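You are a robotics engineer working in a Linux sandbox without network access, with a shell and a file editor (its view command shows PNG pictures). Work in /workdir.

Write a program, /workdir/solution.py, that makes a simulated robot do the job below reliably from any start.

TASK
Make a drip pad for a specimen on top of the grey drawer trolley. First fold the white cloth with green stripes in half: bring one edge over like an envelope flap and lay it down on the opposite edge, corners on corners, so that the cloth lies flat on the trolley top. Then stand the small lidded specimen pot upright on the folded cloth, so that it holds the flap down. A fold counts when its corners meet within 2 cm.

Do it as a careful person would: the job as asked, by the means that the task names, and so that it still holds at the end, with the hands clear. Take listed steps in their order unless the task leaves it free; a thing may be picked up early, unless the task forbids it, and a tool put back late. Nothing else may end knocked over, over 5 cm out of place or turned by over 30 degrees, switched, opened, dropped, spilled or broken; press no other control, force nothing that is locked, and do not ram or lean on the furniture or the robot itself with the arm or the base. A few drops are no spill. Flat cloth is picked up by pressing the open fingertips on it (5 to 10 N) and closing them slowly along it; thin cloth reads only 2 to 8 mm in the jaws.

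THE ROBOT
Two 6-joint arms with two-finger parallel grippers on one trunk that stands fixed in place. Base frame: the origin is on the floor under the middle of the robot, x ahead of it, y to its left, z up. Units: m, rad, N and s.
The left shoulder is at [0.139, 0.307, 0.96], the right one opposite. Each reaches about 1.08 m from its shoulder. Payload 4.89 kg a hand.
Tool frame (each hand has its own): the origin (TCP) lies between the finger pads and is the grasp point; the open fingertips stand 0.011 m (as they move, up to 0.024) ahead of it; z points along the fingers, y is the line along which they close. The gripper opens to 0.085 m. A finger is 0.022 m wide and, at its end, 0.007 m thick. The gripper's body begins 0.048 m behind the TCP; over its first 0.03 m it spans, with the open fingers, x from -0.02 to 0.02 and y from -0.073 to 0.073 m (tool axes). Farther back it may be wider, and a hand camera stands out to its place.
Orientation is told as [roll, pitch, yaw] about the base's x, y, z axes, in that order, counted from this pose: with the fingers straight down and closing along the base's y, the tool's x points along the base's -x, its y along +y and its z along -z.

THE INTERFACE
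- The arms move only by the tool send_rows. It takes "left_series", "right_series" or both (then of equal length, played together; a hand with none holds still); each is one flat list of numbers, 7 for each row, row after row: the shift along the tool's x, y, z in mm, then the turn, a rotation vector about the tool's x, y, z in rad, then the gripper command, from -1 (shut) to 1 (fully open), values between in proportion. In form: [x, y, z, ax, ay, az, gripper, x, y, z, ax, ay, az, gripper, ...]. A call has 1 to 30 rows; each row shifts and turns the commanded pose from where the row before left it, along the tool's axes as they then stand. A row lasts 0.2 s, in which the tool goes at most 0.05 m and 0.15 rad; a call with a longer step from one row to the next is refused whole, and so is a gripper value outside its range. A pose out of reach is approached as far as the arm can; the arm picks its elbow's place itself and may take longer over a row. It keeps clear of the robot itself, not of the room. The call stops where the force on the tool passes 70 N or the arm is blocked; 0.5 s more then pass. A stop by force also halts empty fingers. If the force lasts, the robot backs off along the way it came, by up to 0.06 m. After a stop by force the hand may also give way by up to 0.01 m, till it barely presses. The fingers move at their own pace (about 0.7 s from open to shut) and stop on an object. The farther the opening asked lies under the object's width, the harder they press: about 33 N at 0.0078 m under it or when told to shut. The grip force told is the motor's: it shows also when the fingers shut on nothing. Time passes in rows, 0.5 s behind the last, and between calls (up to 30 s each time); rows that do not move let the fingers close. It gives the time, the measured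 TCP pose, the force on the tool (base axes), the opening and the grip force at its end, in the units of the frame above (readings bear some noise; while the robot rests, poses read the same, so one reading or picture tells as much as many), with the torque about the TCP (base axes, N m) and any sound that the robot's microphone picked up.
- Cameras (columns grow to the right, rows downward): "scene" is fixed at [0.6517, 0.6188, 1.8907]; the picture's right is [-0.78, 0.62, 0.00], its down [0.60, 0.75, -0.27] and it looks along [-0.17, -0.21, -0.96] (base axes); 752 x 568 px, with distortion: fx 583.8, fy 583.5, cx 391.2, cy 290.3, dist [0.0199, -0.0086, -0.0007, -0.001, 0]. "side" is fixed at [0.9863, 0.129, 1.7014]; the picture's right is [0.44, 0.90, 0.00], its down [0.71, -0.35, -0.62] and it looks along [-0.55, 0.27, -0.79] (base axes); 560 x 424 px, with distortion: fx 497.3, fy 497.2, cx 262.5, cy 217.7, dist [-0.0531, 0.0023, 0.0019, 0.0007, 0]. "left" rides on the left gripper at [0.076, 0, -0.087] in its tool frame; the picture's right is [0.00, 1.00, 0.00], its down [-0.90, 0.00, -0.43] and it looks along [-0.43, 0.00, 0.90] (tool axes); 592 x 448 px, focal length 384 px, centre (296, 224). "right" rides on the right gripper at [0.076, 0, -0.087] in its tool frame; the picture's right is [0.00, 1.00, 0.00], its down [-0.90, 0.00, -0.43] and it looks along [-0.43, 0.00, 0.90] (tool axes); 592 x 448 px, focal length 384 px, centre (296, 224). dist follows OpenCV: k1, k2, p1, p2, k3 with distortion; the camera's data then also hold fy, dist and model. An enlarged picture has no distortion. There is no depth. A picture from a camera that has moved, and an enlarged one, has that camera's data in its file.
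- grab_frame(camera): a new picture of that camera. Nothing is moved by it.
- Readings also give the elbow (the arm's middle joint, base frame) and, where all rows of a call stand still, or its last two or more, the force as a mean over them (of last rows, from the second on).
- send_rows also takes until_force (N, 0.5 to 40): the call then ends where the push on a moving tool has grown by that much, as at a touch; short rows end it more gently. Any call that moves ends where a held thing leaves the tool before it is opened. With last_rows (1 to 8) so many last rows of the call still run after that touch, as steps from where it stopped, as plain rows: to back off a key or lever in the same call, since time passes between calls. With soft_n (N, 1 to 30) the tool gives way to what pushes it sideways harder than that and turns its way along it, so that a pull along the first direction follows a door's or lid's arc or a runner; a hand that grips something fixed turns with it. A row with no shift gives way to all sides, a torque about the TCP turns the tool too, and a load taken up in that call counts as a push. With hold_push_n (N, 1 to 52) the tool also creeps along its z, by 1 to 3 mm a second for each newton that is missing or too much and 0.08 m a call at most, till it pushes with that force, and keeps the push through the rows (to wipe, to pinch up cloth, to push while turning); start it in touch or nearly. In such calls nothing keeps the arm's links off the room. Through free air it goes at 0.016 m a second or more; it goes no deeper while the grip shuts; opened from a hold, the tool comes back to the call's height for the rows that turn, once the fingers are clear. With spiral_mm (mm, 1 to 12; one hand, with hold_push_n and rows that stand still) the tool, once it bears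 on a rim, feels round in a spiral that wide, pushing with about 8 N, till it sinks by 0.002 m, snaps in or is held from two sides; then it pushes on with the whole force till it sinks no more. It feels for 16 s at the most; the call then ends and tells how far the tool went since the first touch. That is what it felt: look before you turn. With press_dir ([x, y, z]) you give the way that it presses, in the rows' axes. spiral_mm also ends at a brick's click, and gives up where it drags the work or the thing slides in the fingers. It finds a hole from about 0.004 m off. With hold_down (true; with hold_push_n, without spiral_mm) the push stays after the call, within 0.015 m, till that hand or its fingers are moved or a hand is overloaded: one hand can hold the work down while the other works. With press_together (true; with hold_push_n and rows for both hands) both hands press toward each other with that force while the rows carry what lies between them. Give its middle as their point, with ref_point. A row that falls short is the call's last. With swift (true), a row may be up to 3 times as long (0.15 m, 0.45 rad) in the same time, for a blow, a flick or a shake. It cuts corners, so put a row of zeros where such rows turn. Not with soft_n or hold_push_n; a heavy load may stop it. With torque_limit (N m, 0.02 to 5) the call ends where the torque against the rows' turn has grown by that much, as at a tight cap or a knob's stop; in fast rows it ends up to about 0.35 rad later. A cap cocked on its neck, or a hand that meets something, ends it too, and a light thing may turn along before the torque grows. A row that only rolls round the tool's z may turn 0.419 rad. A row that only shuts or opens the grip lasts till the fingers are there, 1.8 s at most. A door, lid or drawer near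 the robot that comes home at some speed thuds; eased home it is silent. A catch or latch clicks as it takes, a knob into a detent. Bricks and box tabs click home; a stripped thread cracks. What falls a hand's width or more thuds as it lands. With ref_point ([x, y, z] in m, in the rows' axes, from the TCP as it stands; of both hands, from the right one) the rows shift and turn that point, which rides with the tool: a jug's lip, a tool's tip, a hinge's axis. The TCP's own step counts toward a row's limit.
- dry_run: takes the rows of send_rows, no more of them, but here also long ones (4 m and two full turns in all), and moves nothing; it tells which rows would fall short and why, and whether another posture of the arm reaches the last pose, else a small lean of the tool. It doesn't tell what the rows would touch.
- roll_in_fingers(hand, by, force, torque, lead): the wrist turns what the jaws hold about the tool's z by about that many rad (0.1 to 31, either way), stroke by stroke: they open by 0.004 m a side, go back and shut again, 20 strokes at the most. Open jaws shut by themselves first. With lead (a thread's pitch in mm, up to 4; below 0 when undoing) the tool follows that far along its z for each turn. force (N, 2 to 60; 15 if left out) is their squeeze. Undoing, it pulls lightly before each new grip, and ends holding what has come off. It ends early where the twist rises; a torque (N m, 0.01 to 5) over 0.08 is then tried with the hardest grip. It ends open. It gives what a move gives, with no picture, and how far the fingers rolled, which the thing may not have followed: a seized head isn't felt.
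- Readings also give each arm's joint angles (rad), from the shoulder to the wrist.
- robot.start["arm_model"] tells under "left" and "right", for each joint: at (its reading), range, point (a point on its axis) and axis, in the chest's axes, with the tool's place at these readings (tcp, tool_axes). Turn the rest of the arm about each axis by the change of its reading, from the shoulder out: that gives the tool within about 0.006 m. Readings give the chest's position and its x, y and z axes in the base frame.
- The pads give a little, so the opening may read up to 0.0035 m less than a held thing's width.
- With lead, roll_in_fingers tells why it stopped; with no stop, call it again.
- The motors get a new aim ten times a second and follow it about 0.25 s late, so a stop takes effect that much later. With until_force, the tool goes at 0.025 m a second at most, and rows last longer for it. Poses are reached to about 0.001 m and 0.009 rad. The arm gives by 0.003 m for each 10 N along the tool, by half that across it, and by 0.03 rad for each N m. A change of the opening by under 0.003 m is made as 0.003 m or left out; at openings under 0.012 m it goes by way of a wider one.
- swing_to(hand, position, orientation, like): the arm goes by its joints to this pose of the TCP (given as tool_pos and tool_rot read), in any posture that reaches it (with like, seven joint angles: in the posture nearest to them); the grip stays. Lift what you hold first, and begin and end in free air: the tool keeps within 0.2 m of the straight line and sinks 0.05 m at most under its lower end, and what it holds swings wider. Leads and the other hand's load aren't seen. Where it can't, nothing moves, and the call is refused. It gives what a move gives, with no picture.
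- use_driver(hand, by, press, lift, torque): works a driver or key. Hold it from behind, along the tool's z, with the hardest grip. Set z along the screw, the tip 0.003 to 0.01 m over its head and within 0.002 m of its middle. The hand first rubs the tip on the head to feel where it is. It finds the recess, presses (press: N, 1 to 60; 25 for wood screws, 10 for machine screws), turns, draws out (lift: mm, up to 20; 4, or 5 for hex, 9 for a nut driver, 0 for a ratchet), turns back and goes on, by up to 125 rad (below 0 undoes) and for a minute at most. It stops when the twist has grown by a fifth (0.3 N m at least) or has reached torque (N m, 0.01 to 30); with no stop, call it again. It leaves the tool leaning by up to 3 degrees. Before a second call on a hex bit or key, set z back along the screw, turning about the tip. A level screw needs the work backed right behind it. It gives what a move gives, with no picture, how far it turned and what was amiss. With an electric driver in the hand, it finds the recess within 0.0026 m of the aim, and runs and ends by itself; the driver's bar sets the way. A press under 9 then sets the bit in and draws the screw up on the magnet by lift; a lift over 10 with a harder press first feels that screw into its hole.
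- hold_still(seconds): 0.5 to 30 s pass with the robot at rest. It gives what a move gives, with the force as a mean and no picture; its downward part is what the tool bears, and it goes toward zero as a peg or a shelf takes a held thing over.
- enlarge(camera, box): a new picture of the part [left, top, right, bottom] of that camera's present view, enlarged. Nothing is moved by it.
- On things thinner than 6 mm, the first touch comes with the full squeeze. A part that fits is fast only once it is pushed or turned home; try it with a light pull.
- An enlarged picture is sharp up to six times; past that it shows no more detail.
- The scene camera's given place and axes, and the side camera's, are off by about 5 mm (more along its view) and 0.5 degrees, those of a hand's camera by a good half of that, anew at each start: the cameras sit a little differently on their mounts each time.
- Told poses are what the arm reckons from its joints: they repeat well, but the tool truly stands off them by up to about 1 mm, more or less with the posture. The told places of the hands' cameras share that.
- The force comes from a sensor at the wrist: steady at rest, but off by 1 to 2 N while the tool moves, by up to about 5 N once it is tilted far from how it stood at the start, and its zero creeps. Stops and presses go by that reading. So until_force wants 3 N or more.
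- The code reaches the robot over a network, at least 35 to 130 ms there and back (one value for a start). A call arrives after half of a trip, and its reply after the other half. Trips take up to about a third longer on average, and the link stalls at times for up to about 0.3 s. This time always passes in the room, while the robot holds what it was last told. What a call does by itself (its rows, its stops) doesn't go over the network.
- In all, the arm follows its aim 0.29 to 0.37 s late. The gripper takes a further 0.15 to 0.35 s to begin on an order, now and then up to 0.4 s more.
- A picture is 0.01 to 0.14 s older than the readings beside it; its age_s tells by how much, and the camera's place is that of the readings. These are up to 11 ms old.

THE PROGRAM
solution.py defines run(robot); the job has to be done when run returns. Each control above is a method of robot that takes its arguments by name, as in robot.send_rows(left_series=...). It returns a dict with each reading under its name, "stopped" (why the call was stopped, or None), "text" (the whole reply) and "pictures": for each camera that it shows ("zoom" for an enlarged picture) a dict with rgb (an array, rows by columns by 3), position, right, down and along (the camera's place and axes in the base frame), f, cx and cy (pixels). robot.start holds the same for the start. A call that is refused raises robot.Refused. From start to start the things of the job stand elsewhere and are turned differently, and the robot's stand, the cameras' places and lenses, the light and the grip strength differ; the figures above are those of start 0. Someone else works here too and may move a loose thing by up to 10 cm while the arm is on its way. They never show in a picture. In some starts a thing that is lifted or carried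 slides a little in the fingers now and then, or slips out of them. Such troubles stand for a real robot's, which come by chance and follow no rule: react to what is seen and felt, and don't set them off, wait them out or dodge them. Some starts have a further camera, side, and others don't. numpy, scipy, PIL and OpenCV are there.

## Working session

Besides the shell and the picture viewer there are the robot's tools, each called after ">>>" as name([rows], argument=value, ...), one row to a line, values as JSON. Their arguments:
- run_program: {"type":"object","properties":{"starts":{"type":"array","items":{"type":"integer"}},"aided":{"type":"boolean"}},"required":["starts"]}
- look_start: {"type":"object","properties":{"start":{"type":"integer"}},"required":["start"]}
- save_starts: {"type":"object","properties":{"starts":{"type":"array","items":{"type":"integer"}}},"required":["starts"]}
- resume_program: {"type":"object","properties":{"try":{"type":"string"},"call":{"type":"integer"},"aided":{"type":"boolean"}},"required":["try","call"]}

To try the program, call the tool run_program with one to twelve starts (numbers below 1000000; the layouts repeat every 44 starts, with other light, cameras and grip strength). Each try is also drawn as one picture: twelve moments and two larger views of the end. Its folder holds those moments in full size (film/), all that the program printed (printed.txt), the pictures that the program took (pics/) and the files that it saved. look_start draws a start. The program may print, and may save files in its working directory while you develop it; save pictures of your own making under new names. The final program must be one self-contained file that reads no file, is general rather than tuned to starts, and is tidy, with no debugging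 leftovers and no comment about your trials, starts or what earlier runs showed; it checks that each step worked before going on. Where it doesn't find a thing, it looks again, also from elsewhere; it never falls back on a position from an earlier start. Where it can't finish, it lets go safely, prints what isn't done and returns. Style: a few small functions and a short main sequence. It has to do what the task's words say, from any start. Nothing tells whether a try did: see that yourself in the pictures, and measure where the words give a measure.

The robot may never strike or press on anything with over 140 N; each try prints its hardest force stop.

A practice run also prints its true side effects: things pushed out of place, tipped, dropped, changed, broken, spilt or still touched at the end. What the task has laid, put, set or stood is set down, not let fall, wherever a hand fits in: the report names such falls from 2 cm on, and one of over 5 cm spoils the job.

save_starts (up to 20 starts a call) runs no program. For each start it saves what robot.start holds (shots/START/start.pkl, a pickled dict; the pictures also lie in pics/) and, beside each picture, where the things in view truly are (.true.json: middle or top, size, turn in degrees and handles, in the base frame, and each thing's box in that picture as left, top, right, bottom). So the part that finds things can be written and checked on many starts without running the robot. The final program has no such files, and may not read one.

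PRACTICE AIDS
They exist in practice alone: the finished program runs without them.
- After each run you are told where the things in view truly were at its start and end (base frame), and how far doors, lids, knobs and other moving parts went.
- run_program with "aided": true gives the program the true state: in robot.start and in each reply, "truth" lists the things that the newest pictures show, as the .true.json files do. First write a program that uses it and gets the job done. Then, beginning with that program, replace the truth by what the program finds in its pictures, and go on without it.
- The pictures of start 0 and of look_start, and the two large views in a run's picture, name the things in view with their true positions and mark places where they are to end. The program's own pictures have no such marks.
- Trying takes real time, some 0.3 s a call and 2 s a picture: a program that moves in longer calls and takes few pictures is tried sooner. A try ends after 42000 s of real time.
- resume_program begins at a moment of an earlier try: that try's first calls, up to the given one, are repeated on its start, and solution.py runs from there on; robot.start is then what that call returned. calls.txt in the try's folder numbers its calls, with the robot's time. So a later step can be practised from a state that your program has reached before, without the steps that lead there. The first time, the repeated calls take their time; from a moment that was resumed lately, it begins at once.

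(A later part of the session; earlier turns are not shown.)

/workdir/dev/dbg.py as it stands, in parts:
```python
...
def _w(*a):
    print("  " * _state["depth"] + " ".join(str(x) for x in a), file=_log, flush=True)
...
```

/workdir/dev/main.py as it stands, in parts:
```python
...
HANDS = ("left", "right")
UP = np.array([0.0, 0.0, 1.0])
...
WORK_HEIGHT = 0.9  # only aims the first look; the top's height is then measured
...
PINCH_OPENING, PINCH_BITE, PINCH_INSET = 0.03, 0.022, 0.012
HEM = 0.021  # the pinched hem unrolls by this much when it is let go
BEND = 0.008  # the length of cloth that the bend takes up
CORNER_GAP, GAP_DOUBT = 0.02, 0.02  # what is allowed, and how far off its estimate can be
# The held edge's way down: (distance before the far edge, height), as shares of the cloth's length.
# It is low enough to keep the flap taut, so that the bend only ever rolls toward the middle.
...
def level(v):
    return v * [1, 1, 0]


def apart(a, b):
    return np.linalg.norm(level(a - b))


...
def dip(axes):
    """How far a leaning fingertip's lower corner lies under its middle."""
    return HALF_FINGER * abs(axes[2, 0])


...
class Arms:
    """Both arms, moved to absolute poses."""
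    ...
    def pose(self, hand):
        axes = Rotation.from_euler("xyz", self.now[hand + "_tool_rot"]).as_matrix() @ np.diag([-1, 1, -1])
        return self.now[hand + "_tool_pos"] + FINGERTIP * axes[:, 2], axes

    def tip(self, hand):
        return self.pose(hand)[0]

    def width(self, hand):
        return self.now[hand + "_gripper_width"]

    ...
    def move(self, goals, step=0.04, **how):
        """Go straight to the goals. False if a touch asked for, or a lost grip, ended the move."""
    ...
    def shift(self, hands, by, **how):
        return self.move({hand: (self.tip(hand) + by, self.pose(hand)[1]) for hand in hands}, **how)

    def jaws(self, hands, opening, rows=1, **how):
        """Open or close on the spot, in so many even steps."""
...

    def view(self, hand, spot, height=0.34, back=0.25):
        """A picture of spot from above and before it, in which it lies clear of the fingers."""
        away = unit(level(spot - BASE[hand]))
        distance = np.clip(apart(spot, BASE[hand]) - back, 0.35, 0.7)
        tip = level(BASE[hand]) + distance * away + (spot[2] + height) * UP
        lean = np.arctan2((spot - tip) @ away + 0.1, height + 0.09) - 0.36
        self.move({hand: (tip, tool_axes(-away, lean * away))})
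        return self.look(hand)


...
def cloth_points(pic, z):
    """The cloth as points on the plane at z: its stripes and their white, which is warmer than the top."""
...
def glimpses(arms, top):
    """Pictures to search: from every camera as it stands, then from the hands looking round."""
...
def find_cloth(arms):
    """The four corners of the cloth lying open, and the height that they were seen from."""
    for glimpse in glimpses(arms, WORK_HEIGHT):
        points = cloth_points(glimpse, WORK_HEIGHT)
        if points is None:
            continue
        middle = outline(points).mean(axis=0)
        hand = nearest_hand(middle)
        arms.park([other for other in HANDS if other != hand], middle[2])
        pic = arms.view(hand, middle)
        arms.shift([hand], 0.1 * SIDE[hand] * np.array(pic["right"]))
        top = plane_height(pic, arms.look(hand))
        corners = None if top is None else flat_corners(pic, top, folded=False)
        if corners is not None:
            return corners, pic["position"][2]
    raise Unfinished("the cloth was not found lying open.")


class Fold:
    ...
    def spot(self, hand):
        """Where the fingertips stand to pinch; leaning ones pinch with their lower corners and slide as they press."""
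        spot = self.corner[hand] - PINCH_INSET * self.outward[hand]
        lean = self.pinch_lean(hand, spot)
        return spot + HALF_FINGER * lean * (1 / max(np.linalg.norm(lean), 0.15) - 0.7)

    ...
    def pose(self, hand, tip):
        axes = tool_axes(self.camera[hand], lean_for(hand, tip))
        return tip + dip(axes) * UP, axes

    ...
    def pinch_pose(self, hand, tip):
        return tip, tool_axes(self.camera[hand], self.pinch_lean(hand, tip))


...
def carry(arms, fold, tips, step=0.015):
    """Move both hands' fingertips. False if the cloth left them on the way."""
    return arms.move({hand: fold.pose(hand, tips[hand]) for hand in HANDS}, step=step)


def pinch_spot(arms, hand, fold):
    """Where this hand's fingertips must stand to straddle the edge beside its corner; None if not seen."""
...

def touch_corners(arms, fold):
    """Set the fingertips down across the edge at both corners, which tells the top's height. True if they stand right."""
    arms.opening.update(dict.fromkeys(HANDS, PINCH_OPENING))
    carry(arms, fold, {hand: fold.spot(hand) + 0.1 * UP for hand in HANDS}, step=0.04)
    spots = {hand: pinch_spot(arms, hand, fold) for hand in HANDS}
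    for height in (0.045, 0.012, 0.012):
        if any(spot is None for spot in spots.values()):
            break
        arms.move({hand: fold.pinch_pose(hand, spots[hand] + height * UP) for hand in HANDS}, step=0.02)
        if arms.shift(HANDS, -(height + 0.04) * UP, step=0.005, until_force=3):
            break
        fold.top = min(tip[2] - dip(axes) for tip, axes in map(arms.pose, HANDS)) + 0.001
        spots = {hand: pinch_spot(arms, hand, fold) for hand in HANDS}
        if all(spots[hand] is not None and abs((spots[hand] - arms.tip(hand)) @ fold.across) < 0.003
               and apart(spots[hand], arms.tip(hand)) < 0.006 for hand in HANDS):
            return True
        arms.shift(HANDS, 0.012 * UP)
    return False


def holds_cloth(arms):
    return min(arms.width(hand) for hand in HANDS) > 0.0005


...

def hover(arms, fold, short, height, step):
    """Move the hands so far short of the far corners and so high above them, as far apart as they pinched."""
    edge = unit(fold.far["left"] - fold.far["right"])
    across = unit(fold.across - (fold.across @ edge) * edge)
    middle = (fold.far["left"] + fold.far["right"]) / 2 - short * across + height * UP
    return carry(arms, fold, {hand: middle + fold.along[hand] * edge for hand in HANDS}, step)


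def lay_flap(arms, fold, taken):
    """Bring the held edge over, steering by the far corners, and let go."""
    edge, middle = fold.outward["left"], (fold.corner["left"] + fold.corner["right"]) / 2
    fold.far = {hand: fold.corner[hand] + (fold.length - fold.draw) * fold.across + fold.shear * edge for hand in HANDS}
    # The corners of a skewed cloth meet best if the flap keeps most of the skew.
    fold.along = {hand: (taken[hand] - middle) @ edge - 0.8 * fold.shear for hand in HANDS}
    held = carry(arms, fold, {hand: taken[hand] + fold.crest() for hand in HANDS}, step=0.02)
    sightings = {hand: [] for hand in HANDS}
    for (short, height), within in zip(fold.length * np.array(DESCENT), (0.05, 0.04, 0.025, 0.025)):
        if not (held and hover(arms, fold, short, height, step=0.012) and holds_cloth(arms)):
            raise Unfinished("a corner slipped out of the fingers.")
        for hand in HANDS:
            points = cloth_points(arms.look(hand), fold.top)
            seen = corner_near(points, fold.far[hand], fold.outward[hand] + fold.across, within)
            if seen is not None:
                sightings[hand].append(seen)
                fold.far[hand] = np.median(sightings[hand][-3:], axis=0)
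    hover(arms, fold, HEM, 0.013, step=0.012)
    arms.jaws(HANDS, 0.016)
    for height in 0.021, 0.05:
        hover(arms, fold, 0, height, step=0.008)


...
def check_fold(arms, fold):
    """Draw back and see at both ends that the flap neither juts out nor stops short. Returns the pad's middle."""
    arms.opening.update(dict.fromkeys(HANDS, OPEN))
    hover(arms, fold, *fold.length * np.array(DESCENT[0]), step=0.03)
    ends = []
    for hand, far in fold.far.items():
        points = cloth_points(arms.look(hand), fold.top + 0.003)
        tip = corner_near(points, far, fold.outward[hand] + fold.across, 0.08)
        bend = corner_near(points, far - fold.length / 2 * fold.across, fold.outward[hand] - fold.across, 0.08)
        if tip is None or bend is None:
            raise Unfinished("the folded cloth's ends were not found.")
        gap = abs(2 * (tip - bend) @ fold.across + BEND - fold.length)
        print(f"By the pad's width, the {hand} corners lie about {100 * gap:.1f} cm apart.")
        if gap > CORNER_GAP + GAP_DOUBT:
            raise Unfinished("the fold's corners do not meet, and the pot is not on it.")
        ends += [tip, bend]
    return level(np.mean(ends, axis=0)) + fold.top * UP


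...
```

View /workdir/dev/m.png

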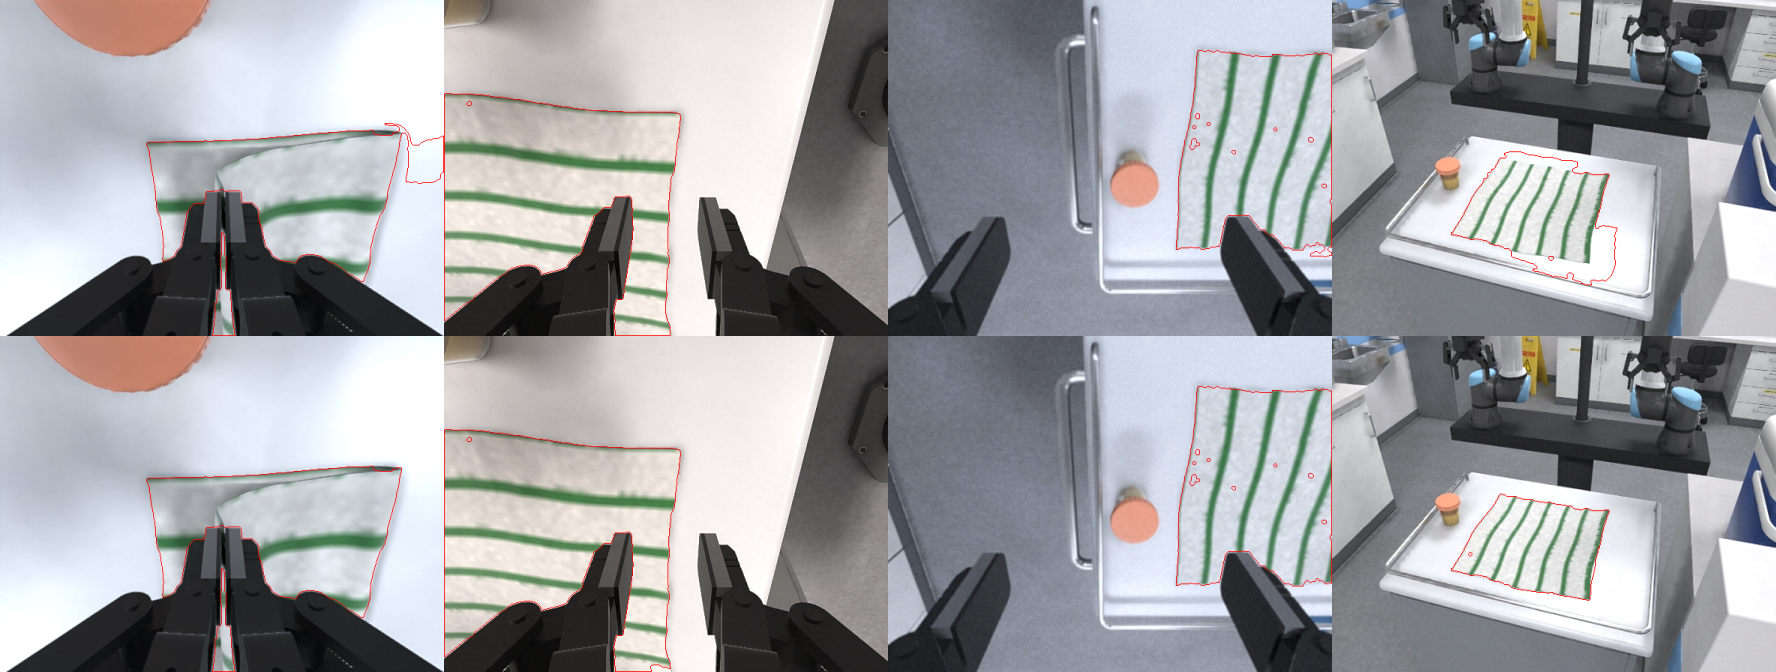

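```bash
cd /workdir && python3 - <<'EOF'
s = open('dev/main.py').read()
def rep(old, new):
    global s
    assert s.count(old) == 1, (s.count(old), old)
    s = s.replace(old, new)

rep('''BEND = 0.008  # the length of cloth that the bend takes up
''', '''BEND = 0.008  # the length of cloth that the bend takes up
MOST_SKEW = 0.008  # the flap is never held farther to the side of the far corners
''')

rep('''    def view(self, hand, spot, height=0.34, back=0.25):''', '''    def view(self, hand, spot, back=0.25, height=0.34):''')
rep('''    for glimpse in glimpses(arms, WORK_HEIGHT):
        points = cloth_points(glimpse, WORK_HEIGHT)
''', '''    distances = itertools.cycle((0.25, 0.4))
    for glimpse in glimpses(arms, WORK_HEIGHT):
        points = cloth_points(glimpse, WORK_HEIGHT)
''')
rep('''        pic = arms.view(hand, middle)
''', '''        pic = arms.view(hand, middle, next(distances))
''')

rep('''    """Move both hands' fingertips. False if the cloth left them on the way."""
    return arms.move({hand: fold.pose(hand, tips[hand]) for hand in HANDS}, step=step)
''', '''    """Move the hands' fingertips. False if the cloth left them on the way."""
    return arms.move({hand: fold.pose(hand, tip) for hand, tip in tips.items()}, step=step)
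''')

a, b = s.index('def touch_corners('), s.index('def hover(')
s = s[:a] + '''def touch_corners(arms, fold, hands):
    """Set the fingertips down across the edge at their corners, which tells the top's height. True if they stand right."""
    arms.opening.update(dict.fromkeys(hands, PINCH_OPENING))
    carry(arms, fold, {hand: fold.spot(hand) + 0.1 * UP for hand in hands}, step=0.04)
    spots = {hand: pinch_spot(arms, hand, fold) for hand in hands}
    for height in (0.045, 0.012, 0.012):
        if any(spot is None for spot in spots.values()):
            break
        arms.move({hand: fold.pinch_pose(hand, spots[hand] + height * UP) for hand in hands}, step=0.02)
        if arms.shift(hands, -(height + 0.04) * UP, step=0.005, until_force=3):
            break
        fold.top = min(tip[2] - dip(axes) for tip, axes in map(arms.pose, hands)) + 0.001
        spots = {hand: pinch_spot(arms, hand, fold) for hand in hands}
        if all(spots[hand] is not None and abs((spots[hand] - arms.tip(hand)) @ fold.across) < 0.003
               and apart(spots[hand], arms.tip(hand)) < 0.006 for hand in hands):
            return True
        arms.shift(hands, 0.012 * UP)
    return False


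def empty_hands(arms):
    return [hand for hand in HANDS if arms.opening[hand] > 0 or arms.width(hand) < 0.0005]


def pick_up_edge(arms, fold):
    """Pinch both corners and lift them a little. Returns where they were taken, or None with empty hands."""
    taken = {}
    for _ in range(4):
        hands = empty_hands(arms)
        if hands:
            if not touch_corners(arms, fold, hands):
                break
            arms.jaws(hands, PINCH_OPENING, rows=3, hold_push_n=7)
            arms.jaws(hands, 0, rows=3, hold_push_n=7)
            taken.update({hand: level(arms.tip(hand)) + fold.top * UP for hand in hands})
        lifted = {hand: taken[hand] + 0.04 * UP + 0.01 * fold.across for hand in HANDS}
        if not empty_hands(arms) and carry(arms, fold, lifted, step=0.01) and not empty_hands(arms):
            return taken
        # A hand that still has its corner waits low with it, as letting go would leave a pleat.
        carry(arms, fold, {hand: lifted[hand] if hand in empty_hands(arms) else taken[hand] + 0.004 * UP for hand in HANDS})
    arms.jaws(HANDS, PINCH_OPENING)
    carry(arms, fold, {hand: arms.tip(hand) + 0.1 * UP for hand in HANDS}, step=0.03)
    return None


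''' + s[b:]

rep('''    fold.along = {hand: (taken[hand] - middle) @ edge - 0.8 * fold.shear for hand in HANDS}
''', '''    skew = np.clip(0.8 * fold.shear, -MOST_SKEW, MOST_SKEW)
    fold.along = {hand: (taken[hand] - middle) @ edge - skew for hand in HANDS}
''')
rep('''        if not (held and hover(arms, fold, short, height, step=0.012) and holds_cloth(arms)):
''', '''        if not (held and hover(arms, fold, short, height, step=0.012)) or empty_hands(arms):
''')
rep('''        gap = abs(2 * (tip - bend) @ fold.across + BEND - fold.length)
        print(f"By the pad's width, the {hand} corners lie about {100 * gap:.1f} cm apart.")
''', '''        gap = np.hypot(2 * (tip - bend) @ fold.across + BEND - fold.length, (tip - far) @ fold.outward[hand])
        print(f"By the pad's outline, the {hand} corners lie about {100 * gap:.1f} cm apart.")
''')
open('dev/main.py', 'w').write(s)
EOF
grep -n "holds_cloth\|\.view(" dev/main.py
cat > dev/inject.py <<'EOF'


# practice only: drop one corner in the first lift, and use the second viewpoint
_carry, _done = carry, []
def carry(arms, fold, tips, step=0.015):
    if step == 0.01 and not _done:
        _done.append(1)
        hand = HANDS[int(1e4 * fold.corner["left"][0]) % 2]
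        _w("INJECT drop", hand)
        _carry(arms, fold, {h: tips[h] - 0.018 * UP - 0.004 * fold.across for h in HANDS}, step)
        arms.jaws([hand], 0.012)
        _carry(arms, fold, {hand: tips[hand] + 0.01 * UP}, step)
        arms.jaws([hand], 0)
        return False
    return _carry(arms, fold, tips, step)
_view, _seen = Arms.view, []
def _view2(self, hand, spot, back=0.25, height=0.34):
    if not _seen and int(1e4 * spot[0]) % 2:
        back = 0.4; _w("INJECT far view")
    _seen.append(1)
    return _view(self, hand, spot, back, height)
Arms.view = _view2
EOF
cat dev/main.py dev/dbg.py dev/inject.py > solution.py && python3 -c "import ast;ast.parse(open('solution.py').read())" && cat dev/sum.py
```

```text
313:            yield arms.view(hand, level(BASE[hand]) + [0.8 * np.cos(bearing), 0.8 * np.sin(bearing), top])
326:        pic = arms.view(hand, middle, next(distances))
536:    for glimpse in itertools.chain([arms.view(hand, pad)], glimpses(arms, pad[2])):
"""Summary of runs from log.txt (aided)."""
import sys,re,glob,json,numpy as np
for d in sorted(glob.glob(f'/workdir/runs/{sys.argv[1]}_*')):
    t=open(d+'/log.txt').read(); s=d.split('_')[-1]
    C=re.findall(r'TRUE cloth (\[\[.*\]\]) top (\S+)',t); P=re.findall(r'TRUE pot (\[.*?\]) tilt (\S+)',t)
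    if C:
        K=np.array(json.loads(C[-1][0])); g=min([(np.linalg.norm(K[0]-K[3]),np.linalg.norm(K[1]-K[2])),(np.linalg.norm(K[0]-K[1]),np.linalg.norm(K[3]-K[2]))],key=max)
        s+=f' gaps {1000*g[0]:.0f},{1000*g[1]:.0f} top {C[-1][1]} pots {[p[0]+"t"+p[1] for p in P]}'
    s+=f" pinches {t.count('> pick_up_edge')} pot tries {t.count('> move_pot')} minelbow {min(map(float,re.findall(r' el(\S+)',t)))}"
    print(s, ' | '.join(l.strip().replace('corners meet within about ','') for l in open(d+'/printed.txt')))
    for l in t.split('\n'):
        if 'TEXT[' in l or 'REFUSED' in l or ('STOP' in l and 'changed by as' not in l and 'changed by a' not in l) or 'Traceback' in l: print('     ',l.strip()[:330])
```

>>> run_program(starts=[312,330,335,326,324,334], aided=true)

```text
start 312: the program ran to its end; ended at 119 s after 73 calls; force stops 0; side effects: none; picture: runs/041_start312/film.png
truly, at the start (base frame, m): cleaning cloth middle [0.948, 0.024, 0.916], its own corners [[0.787, 0.177, 0.917], [0.796, -0.125, 0.918], [1.099, -0.123, 0.917], [1.091, 0.179, 0.917]], 100% lying open; sample trolley top top [0.947, 0.025, 0.915], turned -90.0 degrees; urine pot middle [0.945, -0.2, 0.949], turned 0.0 degrees
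truly, at the end (base frame, m): cleaning cloth middle [0.872, 0.01, 0.917], its own corners [[0.951, 0.16, 0.928], [0.944, -0.137, 0.923], [0.936, -0.142, 0.916], [0.943, 0.161, 0.917]], 51% lying open; sample trolley top top [0.947, 0.025, 0.915], turned -90.0 degrees; urine pot middle [0.878, 0.01, 0.951], turned 0.0 degrees
truly, parts that move: top sample trolley drawer slides from 0 (shut) to 355 (open) mm: 0 at the start, 0 to 0 on the way, 0 at the end; second sample trolley drawer slides from 0 (shut) to 355 (open) mm: 0 at the start, 0 to 0 on the way, 0 at the end
By the pad's outline, the left corners lie about 1.4 cm apart.
By the pad's outline, the right corners lie about 2.2 cm apart.
The pot stands on the folded cloth.

start 330: the program ran to its end; ended at 107 s after 73 calls; force stops 0; side effects: none; picture: runs/041_start330/film.png
truly, at the start (base frame, m): cleaning cloth middle [0.701, -0.026, 0.916], its own corners [[0.54, 0.127, 0.917], [0.549, -0.175, 0.918], [0.852, -0.173, 0.917], [0.844, 0.129, 0.917]], 100% lying open; sample trolley top top [0.7, -0.025, 0.915], turned -90.0 degrees; urine pot middle [0.698, -0.25, 0.949], turned 0.0 degrees; top sample trolley drawer middle [0.594, -0.025, 0.783], slid to 0.0 (shut 0.0, open 0.355)
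truly, at the end (base frame, m): cleaning cloth middle [0.734, -0.032, 0.917], its own corners [[0.804, 0.121, 0.926], [0.812, -0.176, 0.918], [0.812, -0.178, 0.916], [0.798, 0.125, 0.916]], 52% lying open; sample trolley top top [0.7, -0.025, 0.915], turned -90.0 degrees; urine pot middle [0.739, -0.033, 0.951], turned 1.0 degrees
truly, parts that move: top sample trolley drawer slides from 0 (shut) to 355 (open) mm: 0 at the start, 0 to 0 on the way, 0 at the end; second sample trolley drawer slides from 0 (shut) to 355 (open) mm: 0 at the start, 0 to 0 on the way, 0 at the end
By the pad's outline, the left corners lie about 1.7 cm apart.
By the pad's outline, the right corners lie about 1.6 cm apart.
The pot stands on the folded cloth.

start 335: the program ran to its end; ended at 97 s after 71 calls; force stops 0; side effects: none; picture: runs/041_start335/film.png
truly, at the start (base frame, m): cleaning cloth middle [0.612, 0.024, 0.916], its own corners [[0.451, 0.177, 0.917], [0.46, -0.125, 0.918], [0.763, -0.123, 0.917], [0.755, 0.179, 0.917]], 100% lying open; sample trolley top top [0.611, 0.025, 0.915], turned -90.0 degrees; urine pot middle [0.609, -0.2, 0.949], turned 0.0 degrees
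truly, at the end (base frame, m): cleaning cloth middle [0.682, 0.007, 0.917], its own corners [[0.763, 0.157, 0.919], [0.759, -0.131, 0.916], [0.754, -0.141, 0.917], [0.745, 0.162, 0.916]], 51% lying open; sample trolley top top [0.611, 0.025, 0.915], turned -90.0 degrees; urine pot middle [0.683, 0.006, 0.951], turned 1.0 degrees
truly, parts that move: top sample trolley drawer slides from 0 (shut) to 355 (open) mm: 0 at the start, 0 to 0 on the way, 0 at the end; second sample trolley drawer slides from 0 (shut) to 355 (open) mm: 0 at the start, 0 to 0 on the way, 0 at the end
By the pad's outline, the left corners lie about 2.6 cm apart.
By the pad's outline, the right corners lie about 0.9 cm apart.
The pot stands on the folded cloth.

start 326: the program ran to its end; ended at 115 s after 77 calls; force stops 0; side effects: none; picture: runs/041_start326/film.png
truly, at the start (base frame, m): cleaning cloth middle [0.477, -0.672, 0.916], its own corners [[0.472, -0.45, 0.917], [0.264, -0.67, 0.918], [0.48, -0.883, 0.917], [0.688, -0.663, 0.917]], 100% lying open; sample trolley top top [0.478, -0.671, 0.915], turned -135.0 degrees; urine pot middle [0.317, -0.829, 0.949], turned -45.0 degrees; top sample trolley drawer middle [0.402, -0.596, 0.783], slid to 0.0 (shut 0.0, open 0.355)
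truly, at the end (base frame, m): cleaning cloth middle [0.522, -0.618, 0.918], its own corners [[0.361, -0.563, 0.922], [0.363, -0.56, 0.918], [0.58, -0.773, 0.916], [0.575, -0.768, 0.927]], 50% lying open; sample trolley top top [0.478, -0.671, 0.915], turned -135.0 degrees; urine pot middle [0.524, -0.623, 0.951], turned -50.0 degrees
truly, parts that move: top sample trolley drawer slides from 0 (shut) to 355 (open) mm: 0 at the start, 0 to 0 on the way, 0 at the end
By the pad's outline, the left corners lie about 1.0 cm apart.
By the pad's outline, the right corners lie about 0.6 cm apart.
The pot stands on the folded cloth.

start 324: the program ran to its end; ended at 113 s after 71 calls; force stops 0; side effects: none; picture: runs/041_start324/film.png
truly, at the start (base frame, m): cleaning cloth middle [0.763, -0.118, 0.916], its own corners [[0.602, 0.035, 0.917], [0.611, -0.267, 0.918], [0.914, -0.265, 0.917], [0.906, 0.037, 0.917]], 100% lying open; sample trolley top top [0.762, -0.117, 0.915], turned -90.0 degrees; urine pot middle [0.76, -0.342, 0.949], turned 0.0 degrees; top sample trolley drawer middle [0.656, -0.117, 0.783], slid to 0.0 (shut 0.0, open 0.355)
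truly, at the end (base frame, m): cleaning cloth middle [0.685, -0.119, 0.917], its own corners [[0.749, 0.041, 0.92], [0.767, -0.254, 0.925], [0.769, -0.265, 0.917], [0.747, 0.037, 0.916]], 53% lying open; sample trolley top top [0.762, -0.117, 0.915], turned -90.0 degrees; urine pot middle [0.684, -0.119, 0.951], turned -1.0 degrees; cool box lid middle [0.749, 0.62, 1.175], turned to -0.0 degrees (shut 0.0, open 105.0)
truly, parts that move: top sample trolley drawer slides from 0 (shut) to 355 (open) mm: 0 at the start, 0 to 0 on the way, 0 at the end; cool box lid turns from 0 (shut) to 105 (open) degrees: -0 at the start, -0 to -0 on the way, -0 at the end; second sample trolley drawer slides from 0 (shut) to 355 (open) mm: 0 at the start, 0 to 0 on the way, 0 at the end
By the pad's outline, the left corners lie about 1.4 cm apart.
By the pad's outline, the right corners lie about 0.2 cm apart.
The pot stands on the folded cloth.

start 334: the program ran to its end; ended at 104 s after 74 calls; force stops 0; side effects: none; picture: runs/041_start334/film.png
truly, at the start (base frame, m): cleaning cloth middle [0.763, 0.159, 0.916], its own corners [[0.602, 0.312, 0.917], [0.611, 0.01, 0.918], [0.914, 0.012, 0.917], [0.906, 0.314, 0.917]], 100% lying open; sample trolley top top [0.762, 0.16, 0.915], turned -90.0 degrees; urine pot middle [0.76, -0.065, 0.949], turned 0.0 degrees; top sample trolley drawer middle [0.656, 0.16, 0.783], slid to 0.0 (shut 0.0, open 0.355); cool box lid middle [0.749, 0.72, 1.175], turned to -0.0 degrees (shut 0.0, open 105.0); cool box middle [0.75, 0.72, 0.994], turned -90.0 degrees
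truly, at the end (base frame, m): cleaning cloth middle [0.684, 0.163, 0.917], its own corners [[0.74, 0.325, 0.926], [0.769, 0.027, 0.925], [0.768, 0.016, 0.917], [0.746, 0.318, 0.917]], 53% lying open; sample trolley top top [0.762, 0.16, 0.915], turned -90.0 degrees; urine pot middle [0.688, 0.166, 0.951], turned -1.0 degrees
truly, parts that move: top sample trolley drawer slides from 0 (shut) to 355 (open) mm: 0 at the start, 0 to 0 on the way, 0 at the end; cool box lid turns from 0 (shut) to 105 (open) degrees: -0 at the start, -0 to -0 on the way, -0 at the end; second sample trolley drawer slides from 0 (shut) to 355 (open) mm: 0 at the start, 0 to 0 on the way, 0 at the end; cool box handle turns from -96 (shut) to 96 (open) degrees: -96 at the start, -96 to -96 on the way, -96 at the end
By the pad's outline, the left corners lie about 0.5 cm apart.
By the pad's outline, the right corners lie about 1.6 cm apart.
The pot stands on the folded cloth.
```

```bash
cd /workdir && cp dev/main.py solution.py; python3 dev/sum.py 041 | cut -c1-200; python3 dev/off.py 041; grep -h "INJECT\|< plan_fold\|< plane_height" runs/041_*/log.txt | cut -c1-200; sed -n '/INJECT drop/,/< lay_flap/p' runs/041_start335/log.txt | cut -c1-200
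```

```text
start312 gaps 14,12 top 0.932 pots ['[0.945, -0.2, 0.949]t0', '[0.878, 0.01, 0.951]t0'] pinches 1 pot tries 1 minelbow 1.19 By the pad's outline, the left corners lie about 1.4 cm apart. | By the pad'
start324 gaps 6,14 top 0.927 pots ['[0.76, -0.342, 0.949]t0', '[0.684, -0.119, 0.951]t0'] pinches 1 pot tries 1 minelbow 1.26 By the pad's outline, the left corners lie about 1.4 cm apart. | By the pa
start326 gaps 5,13 top 0.93 pots ['[0.317, -0.829, 0.949]t0', '[0.524, -0.623, 0.951]t0'] pinches 1 pot tries 1 minelbow 1.1 By the pad's outline, the left corners lie about 1.0 cm apart. | By the pad
start330 gaps 12,3 top 0.931 pots ['[0.698, -0.25, 0.949]t0', '[0.739, -0.033, 0.951]t0'] pinches 1 pot tries 1 minelbow 1.26 By the pad's outline, the left corners lie about 1.7 cm apart. | By the pa
start334 gaps 13,14 top 0.928 pots ['[0.76, -0.065, 0.949]t0', '[0.688, 0.166, 0.951]t0'] pinches 1 pot tries 1 minelbow 1.2 By the pad's outline, the left corners lie about 0.5 cm apart. | By the pad
start335 gaps 19,11 top 0.931 pots ['[0.609, -0.2, 0.949]t0', '[0.683, 0.006, 0.951]t0'] pinches 1 pot tries 1 minelbow 1.3 By the pad's outline, the left corners lie about 2.6 cm apart. | By the pad'
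041_start312   | L c0->3 over   8.0 out  -0.8 z 11.0 = 13.6 | R c1->2 over   7.9 out  -5.2 z  7.0 = 11.7  draw 0.150 []
041_start324   | L c0->3 over   2.2 out   3.9 z  4.0 =  6.0 | R c1->2 over  -1.3 out -11.1 z  8.0 = 13.7  draw 0.151 []
041_start326   | L c0->1 over   3.5 out  -0.6 z  4.0 =  5.4 | R c3->2 over  -0.2 out  -7.1 z 11.0 = 13.1  draw 0.149 ['right']
041_start330   | L c0->3 over   5.9 out  -4.2 z 10.0 = 12.3 | R c1->2 over   0.1 out  -2.0 z  2.0 =  2.8  draw 0.050 []
041_start334   | L c0->3 over  -5.3 out   7.5 z  9.0 = 12.9 | R c1->2 over   2.1 out -10.9 z  8.0 = 13.6  draw 0.152 []
041_start335   | L c0->3 over  18.1 out  -4.7 z  3.0 = 18.9 | R c1->2 over   4.9 out -10.1 z -1.0 = 11.2  draw 0.000 []
(0, 1) 1 mean [ 3.5 -0.6  4.   5.4] sd [0. 0. 0. 0.] max 5.4
(0, 3) 5 mean [ 5.8  0.3  7.4 12.8] sd [7.6 4.7 3.3 4.1] max 18.9
(1, 2) 5 mean [ 2.7 -7.8  4.8 10.6] sd [3.3 3.6 3.7 4. ] max 13.7
(3, 2) 1 mean [-0.2 -7.1 11.  13.1] sd [0. 0. 0. 0.] max 13.1
all 12 [ 3.8 -3.8  6.3 11.3] [5.7 5.5 3.7 4.3] [13.1 13.6 13.6 13.7 18.9]
    < plane_height (<pic>) = 0.9148
  < plan_fold  = corners {l:[0.788 0.18  0.915], r:[ 0.795 -0.119  0.915]} across [1.    0.023 0.   ] len 0.299 shear -0.0066 draw 0.150 cost 0.34 in []
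    INJECT drop right
    < plane_height (<pic>) = 0.9115
  < plan_fold  = corners {l:[0.607 0.037 0.911], r:[ 0.616 -0.266  0.911]} across [1.   0.03 0.  ] len 0.302 shear -0.0055 draw 0.151 cost -0.08 in []
    INJECT drop left
    INJECT far view
    < plane_height (<pic>) = 0.9199
  < plan_fold  = corners {l:[ 0.471 -0.454  0.92 ], r:[ 0.686 -0.667  0.92 ]} across [-0.705 -0.71   0.   ] len 0.297 shear -0.0053 draw 0.149 cost 2.36 in ['right']
    INJECT drop left
    INJECT far view
    < plane_height (<pic>) = 0.9123
  < plan_fold  = corners {l:[0.547 0.129 0.912], r:[ 0.552 -0.176  0.912]} across [1.    0.017 0.   ] len 0.298 shear -0.0045 draw 0.050 cost -0.10 in []
    INJECT drop right
    INJECT far view
    < plane_height (<pic>) = 0.9144
  < plan_fold  = corners {l:[0.606 0.31  0.914], r:[0.615 0.01  0.914]} across [1.    0.029 0.   ] len 0.303 shear -0.0080 draw 0.152 cost 0.04 in []
    INJECT drop left
    INJECT far view
    < plane_height (<pic>) = 0.9129
  < plan_fold  = corners {l:[0.456 0.174 0.913], r:[ 0.468 -0.128  0.913]} across [0.999 0.038 0.   ] len 0.297 shear -0.0103 draw 0.000 cost -0.10 in []
    INJECT drop right
    INJECT drop right
    #17 t=22.8  L [0.467 0.166 0.935] ln0 F[-0. -0. -0.] w2.0 el1.39 R [ 0.473 -0.107  0.936] ln0 F[-1.  0.  0.] w2.4 el1.38
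    #18 t=23.8  R [ 0.473 -0.107  0.936] ln0 F[-1.  0.  0.] w11.6 el1.38
    #19 t=25.2  R [ 0.478 -0.107  0.966] ln0 F[-1.  0.  0.] w11.6 el1.38
    #20 t=26.3  R [ 0.478 -0.107  0.966] ln0 F[-1.  0. -0.] w0.0 el1.38
    #21 t=27.3  L [0.462 0.164 0.921] ln0 F[-0.  0.  0.] w2.0 el1.38 R [ 0.478 -0.107  0.957] ln0 F[-1.  0.  0.] w0.0 el1.38
    > touch_corners
      #22 t=28.5  R [ 0.459 -0.11   1.017] ln0 F[ 0. -0. -0.] w30.0 el1.39
      > pinch_spot
        #23 grab_frame {'camera': 'right'}
              TRUE cloth [[0.461, 0.173, 0.925], [0.455, -0.112, 0.931], [0.75, -0.124, 0.917], [0.745, 0.179, 0.917]] top 0.931 open 1.0
        < corner_near ([ 0.46  -0.122  0.917], [-0.961 -1.037 -0.   ], 0.0400) = [ 0.46  -0.114  0.917]
      < pinch_spot  = [ 0.467 -0.102  0.917]
      #24 t=30.0  R [ 0.467 -0.102  0.961] ln0 F[-1.  0. -0.] w30.0 el1.38
      #25 t=32.8 until_force=3 R [ 0.468 -0.101  0.915] ln1 F[-0.  1.  1.] w30.0 el1.38 STOP stopped in row 11 (right hand): the force on the tool changed by as mu
      > pinch_spot
        #26 grab_frame {'camera': 'right'}
              TRUE cloth [[0.461, 0.173, 0.925], [0.456, -0.112, 0.931], [0.75, -0.124, 0.917], [0.745, 0.179, 0.917]] top 0.931 open 1.0
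        < corner_near ([ 0.46  -0.114  0.917], [-0.961 -1.037 -0.   ], 0.0400) = [ 0.462 -0.116  0.916]
      < pinch_spot  = [ 0.469 -0.104  0.916]
    < touch_corners  = True
    #27 t=34.3 hold_push_n=7 R [ 0.468 -0.102  0.915] ln1 F[-0. -1.  7.] w30.0 el1.38
    #28 t=41.1 hold_push_n=7 R [ 0.468 -0.102  0.916] ln1 F[ 1. -0.  9.] w2.8 el1.38
    #29 t=42.8  L [0.472 0.166 0.957] ln0 F[-0. -0. -0.] w2.0 el1.38 R [ 0.477 -0.101  0.952] ln1 F[0. 1. 0.] w2.8 el1.38
  < pick_up_edge  = {l:[0.461 0.165 0.917], r:[ 0.468 -0.102  0.916]}
  > lay_flap
    #30 t=44.6  L [0.55  0.168 1.041] ln0 F[-0.  0. -0.] w2.0 el1.38 R [ 0.557 -0.098  1.04 ] ln0 F[-1.  0. -0.] w2.8 el1.38
    #31 t=46.5  L [0.613 0.169 1.012] ln0 F[-1.  0.  0.] w2.0 el1.37 R [ 0.621 -0.097  1.012] ln0 F[-2. -0.  1.] w2.8 el1.36
    #32 grab_frame {'camera': 'left'}
          TRUE cloth [[0.612, 0.178, 1.016], [0.622, -0.108, 1.028], [0.734, -0.142, 0.917], [0.745, 0.16, 0.917]] top 1.028 open 0.59
    < corner_near ([0.749 0.18  0.917], [0.961 1.037 0.   ], 0.0500) = [0.746 0.16  0.916]
    #33 grab_frame {'camera': 'right'}
          TRUE cloth [[0.612, 0.178, 1.016], [0.621, -0.108, 1.028], [0.734, -0.142, 0.917], [0.745, 0.16, 0.917]] top 1.028 open 0.59
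    < corner_near ([ 0.757 -0.115  0.916], [ 1.037 -0.961  0.   ], 0.0500) = [ 0.732 -0.138  0.916]
    #34 t=48.7  L [0.663 0.156 0.994] ln0 F[-0.  0.  0.] w2.0 el1.35 R [ 0.651 -0.111  0.994] ln0 F[-0.  1. -0.] w2.8 el1.35
    #35 grab_frame {'camera': 'left'}
          TRUE cloth [[0.663, 0.164, 0.998], [0.652, -0.121, 1.01], [0.734, -0.142, 0.917], [0.745, 0.16, 0.917]] top 1.01 open 0.52
    < corner_near ([0.746 0.16  0.916], [0.961 1.037 0.   ], 0.0400) = [0.745 0.161 0.916]
    #36 grab_frame {'camera': 'right'}
    < corner_near ([ 0.732 -0.138  0.916], [ 1.037 -0.961  0.   ], 0.0400) = [ 0.732 -0.139  0.916]
    #37 t=50.6  L [0.7   0.154 0.965] ln0 F[-0. -0.  0.] w2.0 el1.33 R [ 0.689 -0.112  0.965] ln0 F[-0.  1. -0.] w2.8 el1.33
    #38 grab_frame {'camera': 'left'}
          TRUE cloth [[0.7, 0.163, 0.969], [0.69, -0.123, 0.981], [0.735, -0.142, 0.917], [0.745, 0.16, 0.917]] top 0.981 open 0.51
    < corner_near ([0.745 0.16  0.916], [0.961 1.037 0.   ], 0.0250) = [0.746 0.161 0.916]
    #39 grab_frame {'camera': 'right'}
          TRUE cloth [[0.7, 0.163, 0.969], [0.689, -0.123, 0.981], [0.735, -0.142, 0.917], [0.745, 0.16, 0.917]] top 0.981 open 0.51
    < corner_near ([ 0.732 -0.138  0.916], [ 1.037 -0.961  0.   ], 0.0250) = [ 0.734 -0.139  0.916]
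    #40 t=52.3  L [0.718 0.153 0.941] ln0 F[-0. -0.  0.] w2.0 el1.32 R [ 0.706 -0.112  0.94 ] ln0 F[-0.  1.  0.] w2.8 el1.32
    #41 grab_frame {'camera': 'left'}
          TRUE cloth [[0.718, 0.162, 0.945], [0.706, -0.123, 0.956], [0.738, -0.142, 0.917], [0.744, 0.161, 0.917]] top 0.956 open 0.51
    < corner_near ([0.746 0.161 0.916], [0.961 1.037 0.   ], 0.0250) = [0.744 0.163 0.916]
    #42 grab_frame {'camera': 'right'}
    < corner_near ([ 0.732 -0.139  0.916], [ 1.037 -0.961  0.   ], 0.0250) = [ 0.737 -0.139  0.916]
    #43 t=53.9  L [0.724 0.153 0.929] ln0 F[-0.  0.  1.] w2.0 el1.32 R [ 0.713 -0.113  0.93 ] ln0 F[-1.  0. -0.] w2.8 el1.31
    #44 t=55.1  L [0.724 0.153 0.929] ln0 F[-0.  0.  1.] w16.0 el1.32 R [ 0.714 -0.113  0.93 ] ln0 F[-1. -0. -1.] w15.5 el1.31
    #45 t=56.4  L [0.744 0.153 0.938] ln0 F[-1.  0. -0.] w16.0 el1.31 R [ 0.734 -0.114  0.937] ln0 F[-0.  0.  0.] w15.5 el1.30
    #46 t=57.8  L [0.745 0.152 0.966] ln0 F[-0. -0.  0.] w16.0 el1.31 R [ 0.734 -0.114  0.966] ln0 F[-0.  0. -0.] w15.5 el1.31
  < lay_flap  = None
```

```bash
cd /workdir && cp dev/main.py solution.py && python3 -m pyflakes solution.py 2>&1 | head; ls runs | sed 's/.*_start//' | sort -n | uniq | awk '$1>=300' | tr '\n' ' '
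```

```text
python3.13: No module named pyflakes
307 312 320 321 322 324 325 326 327 328 330 334 335 336 
```

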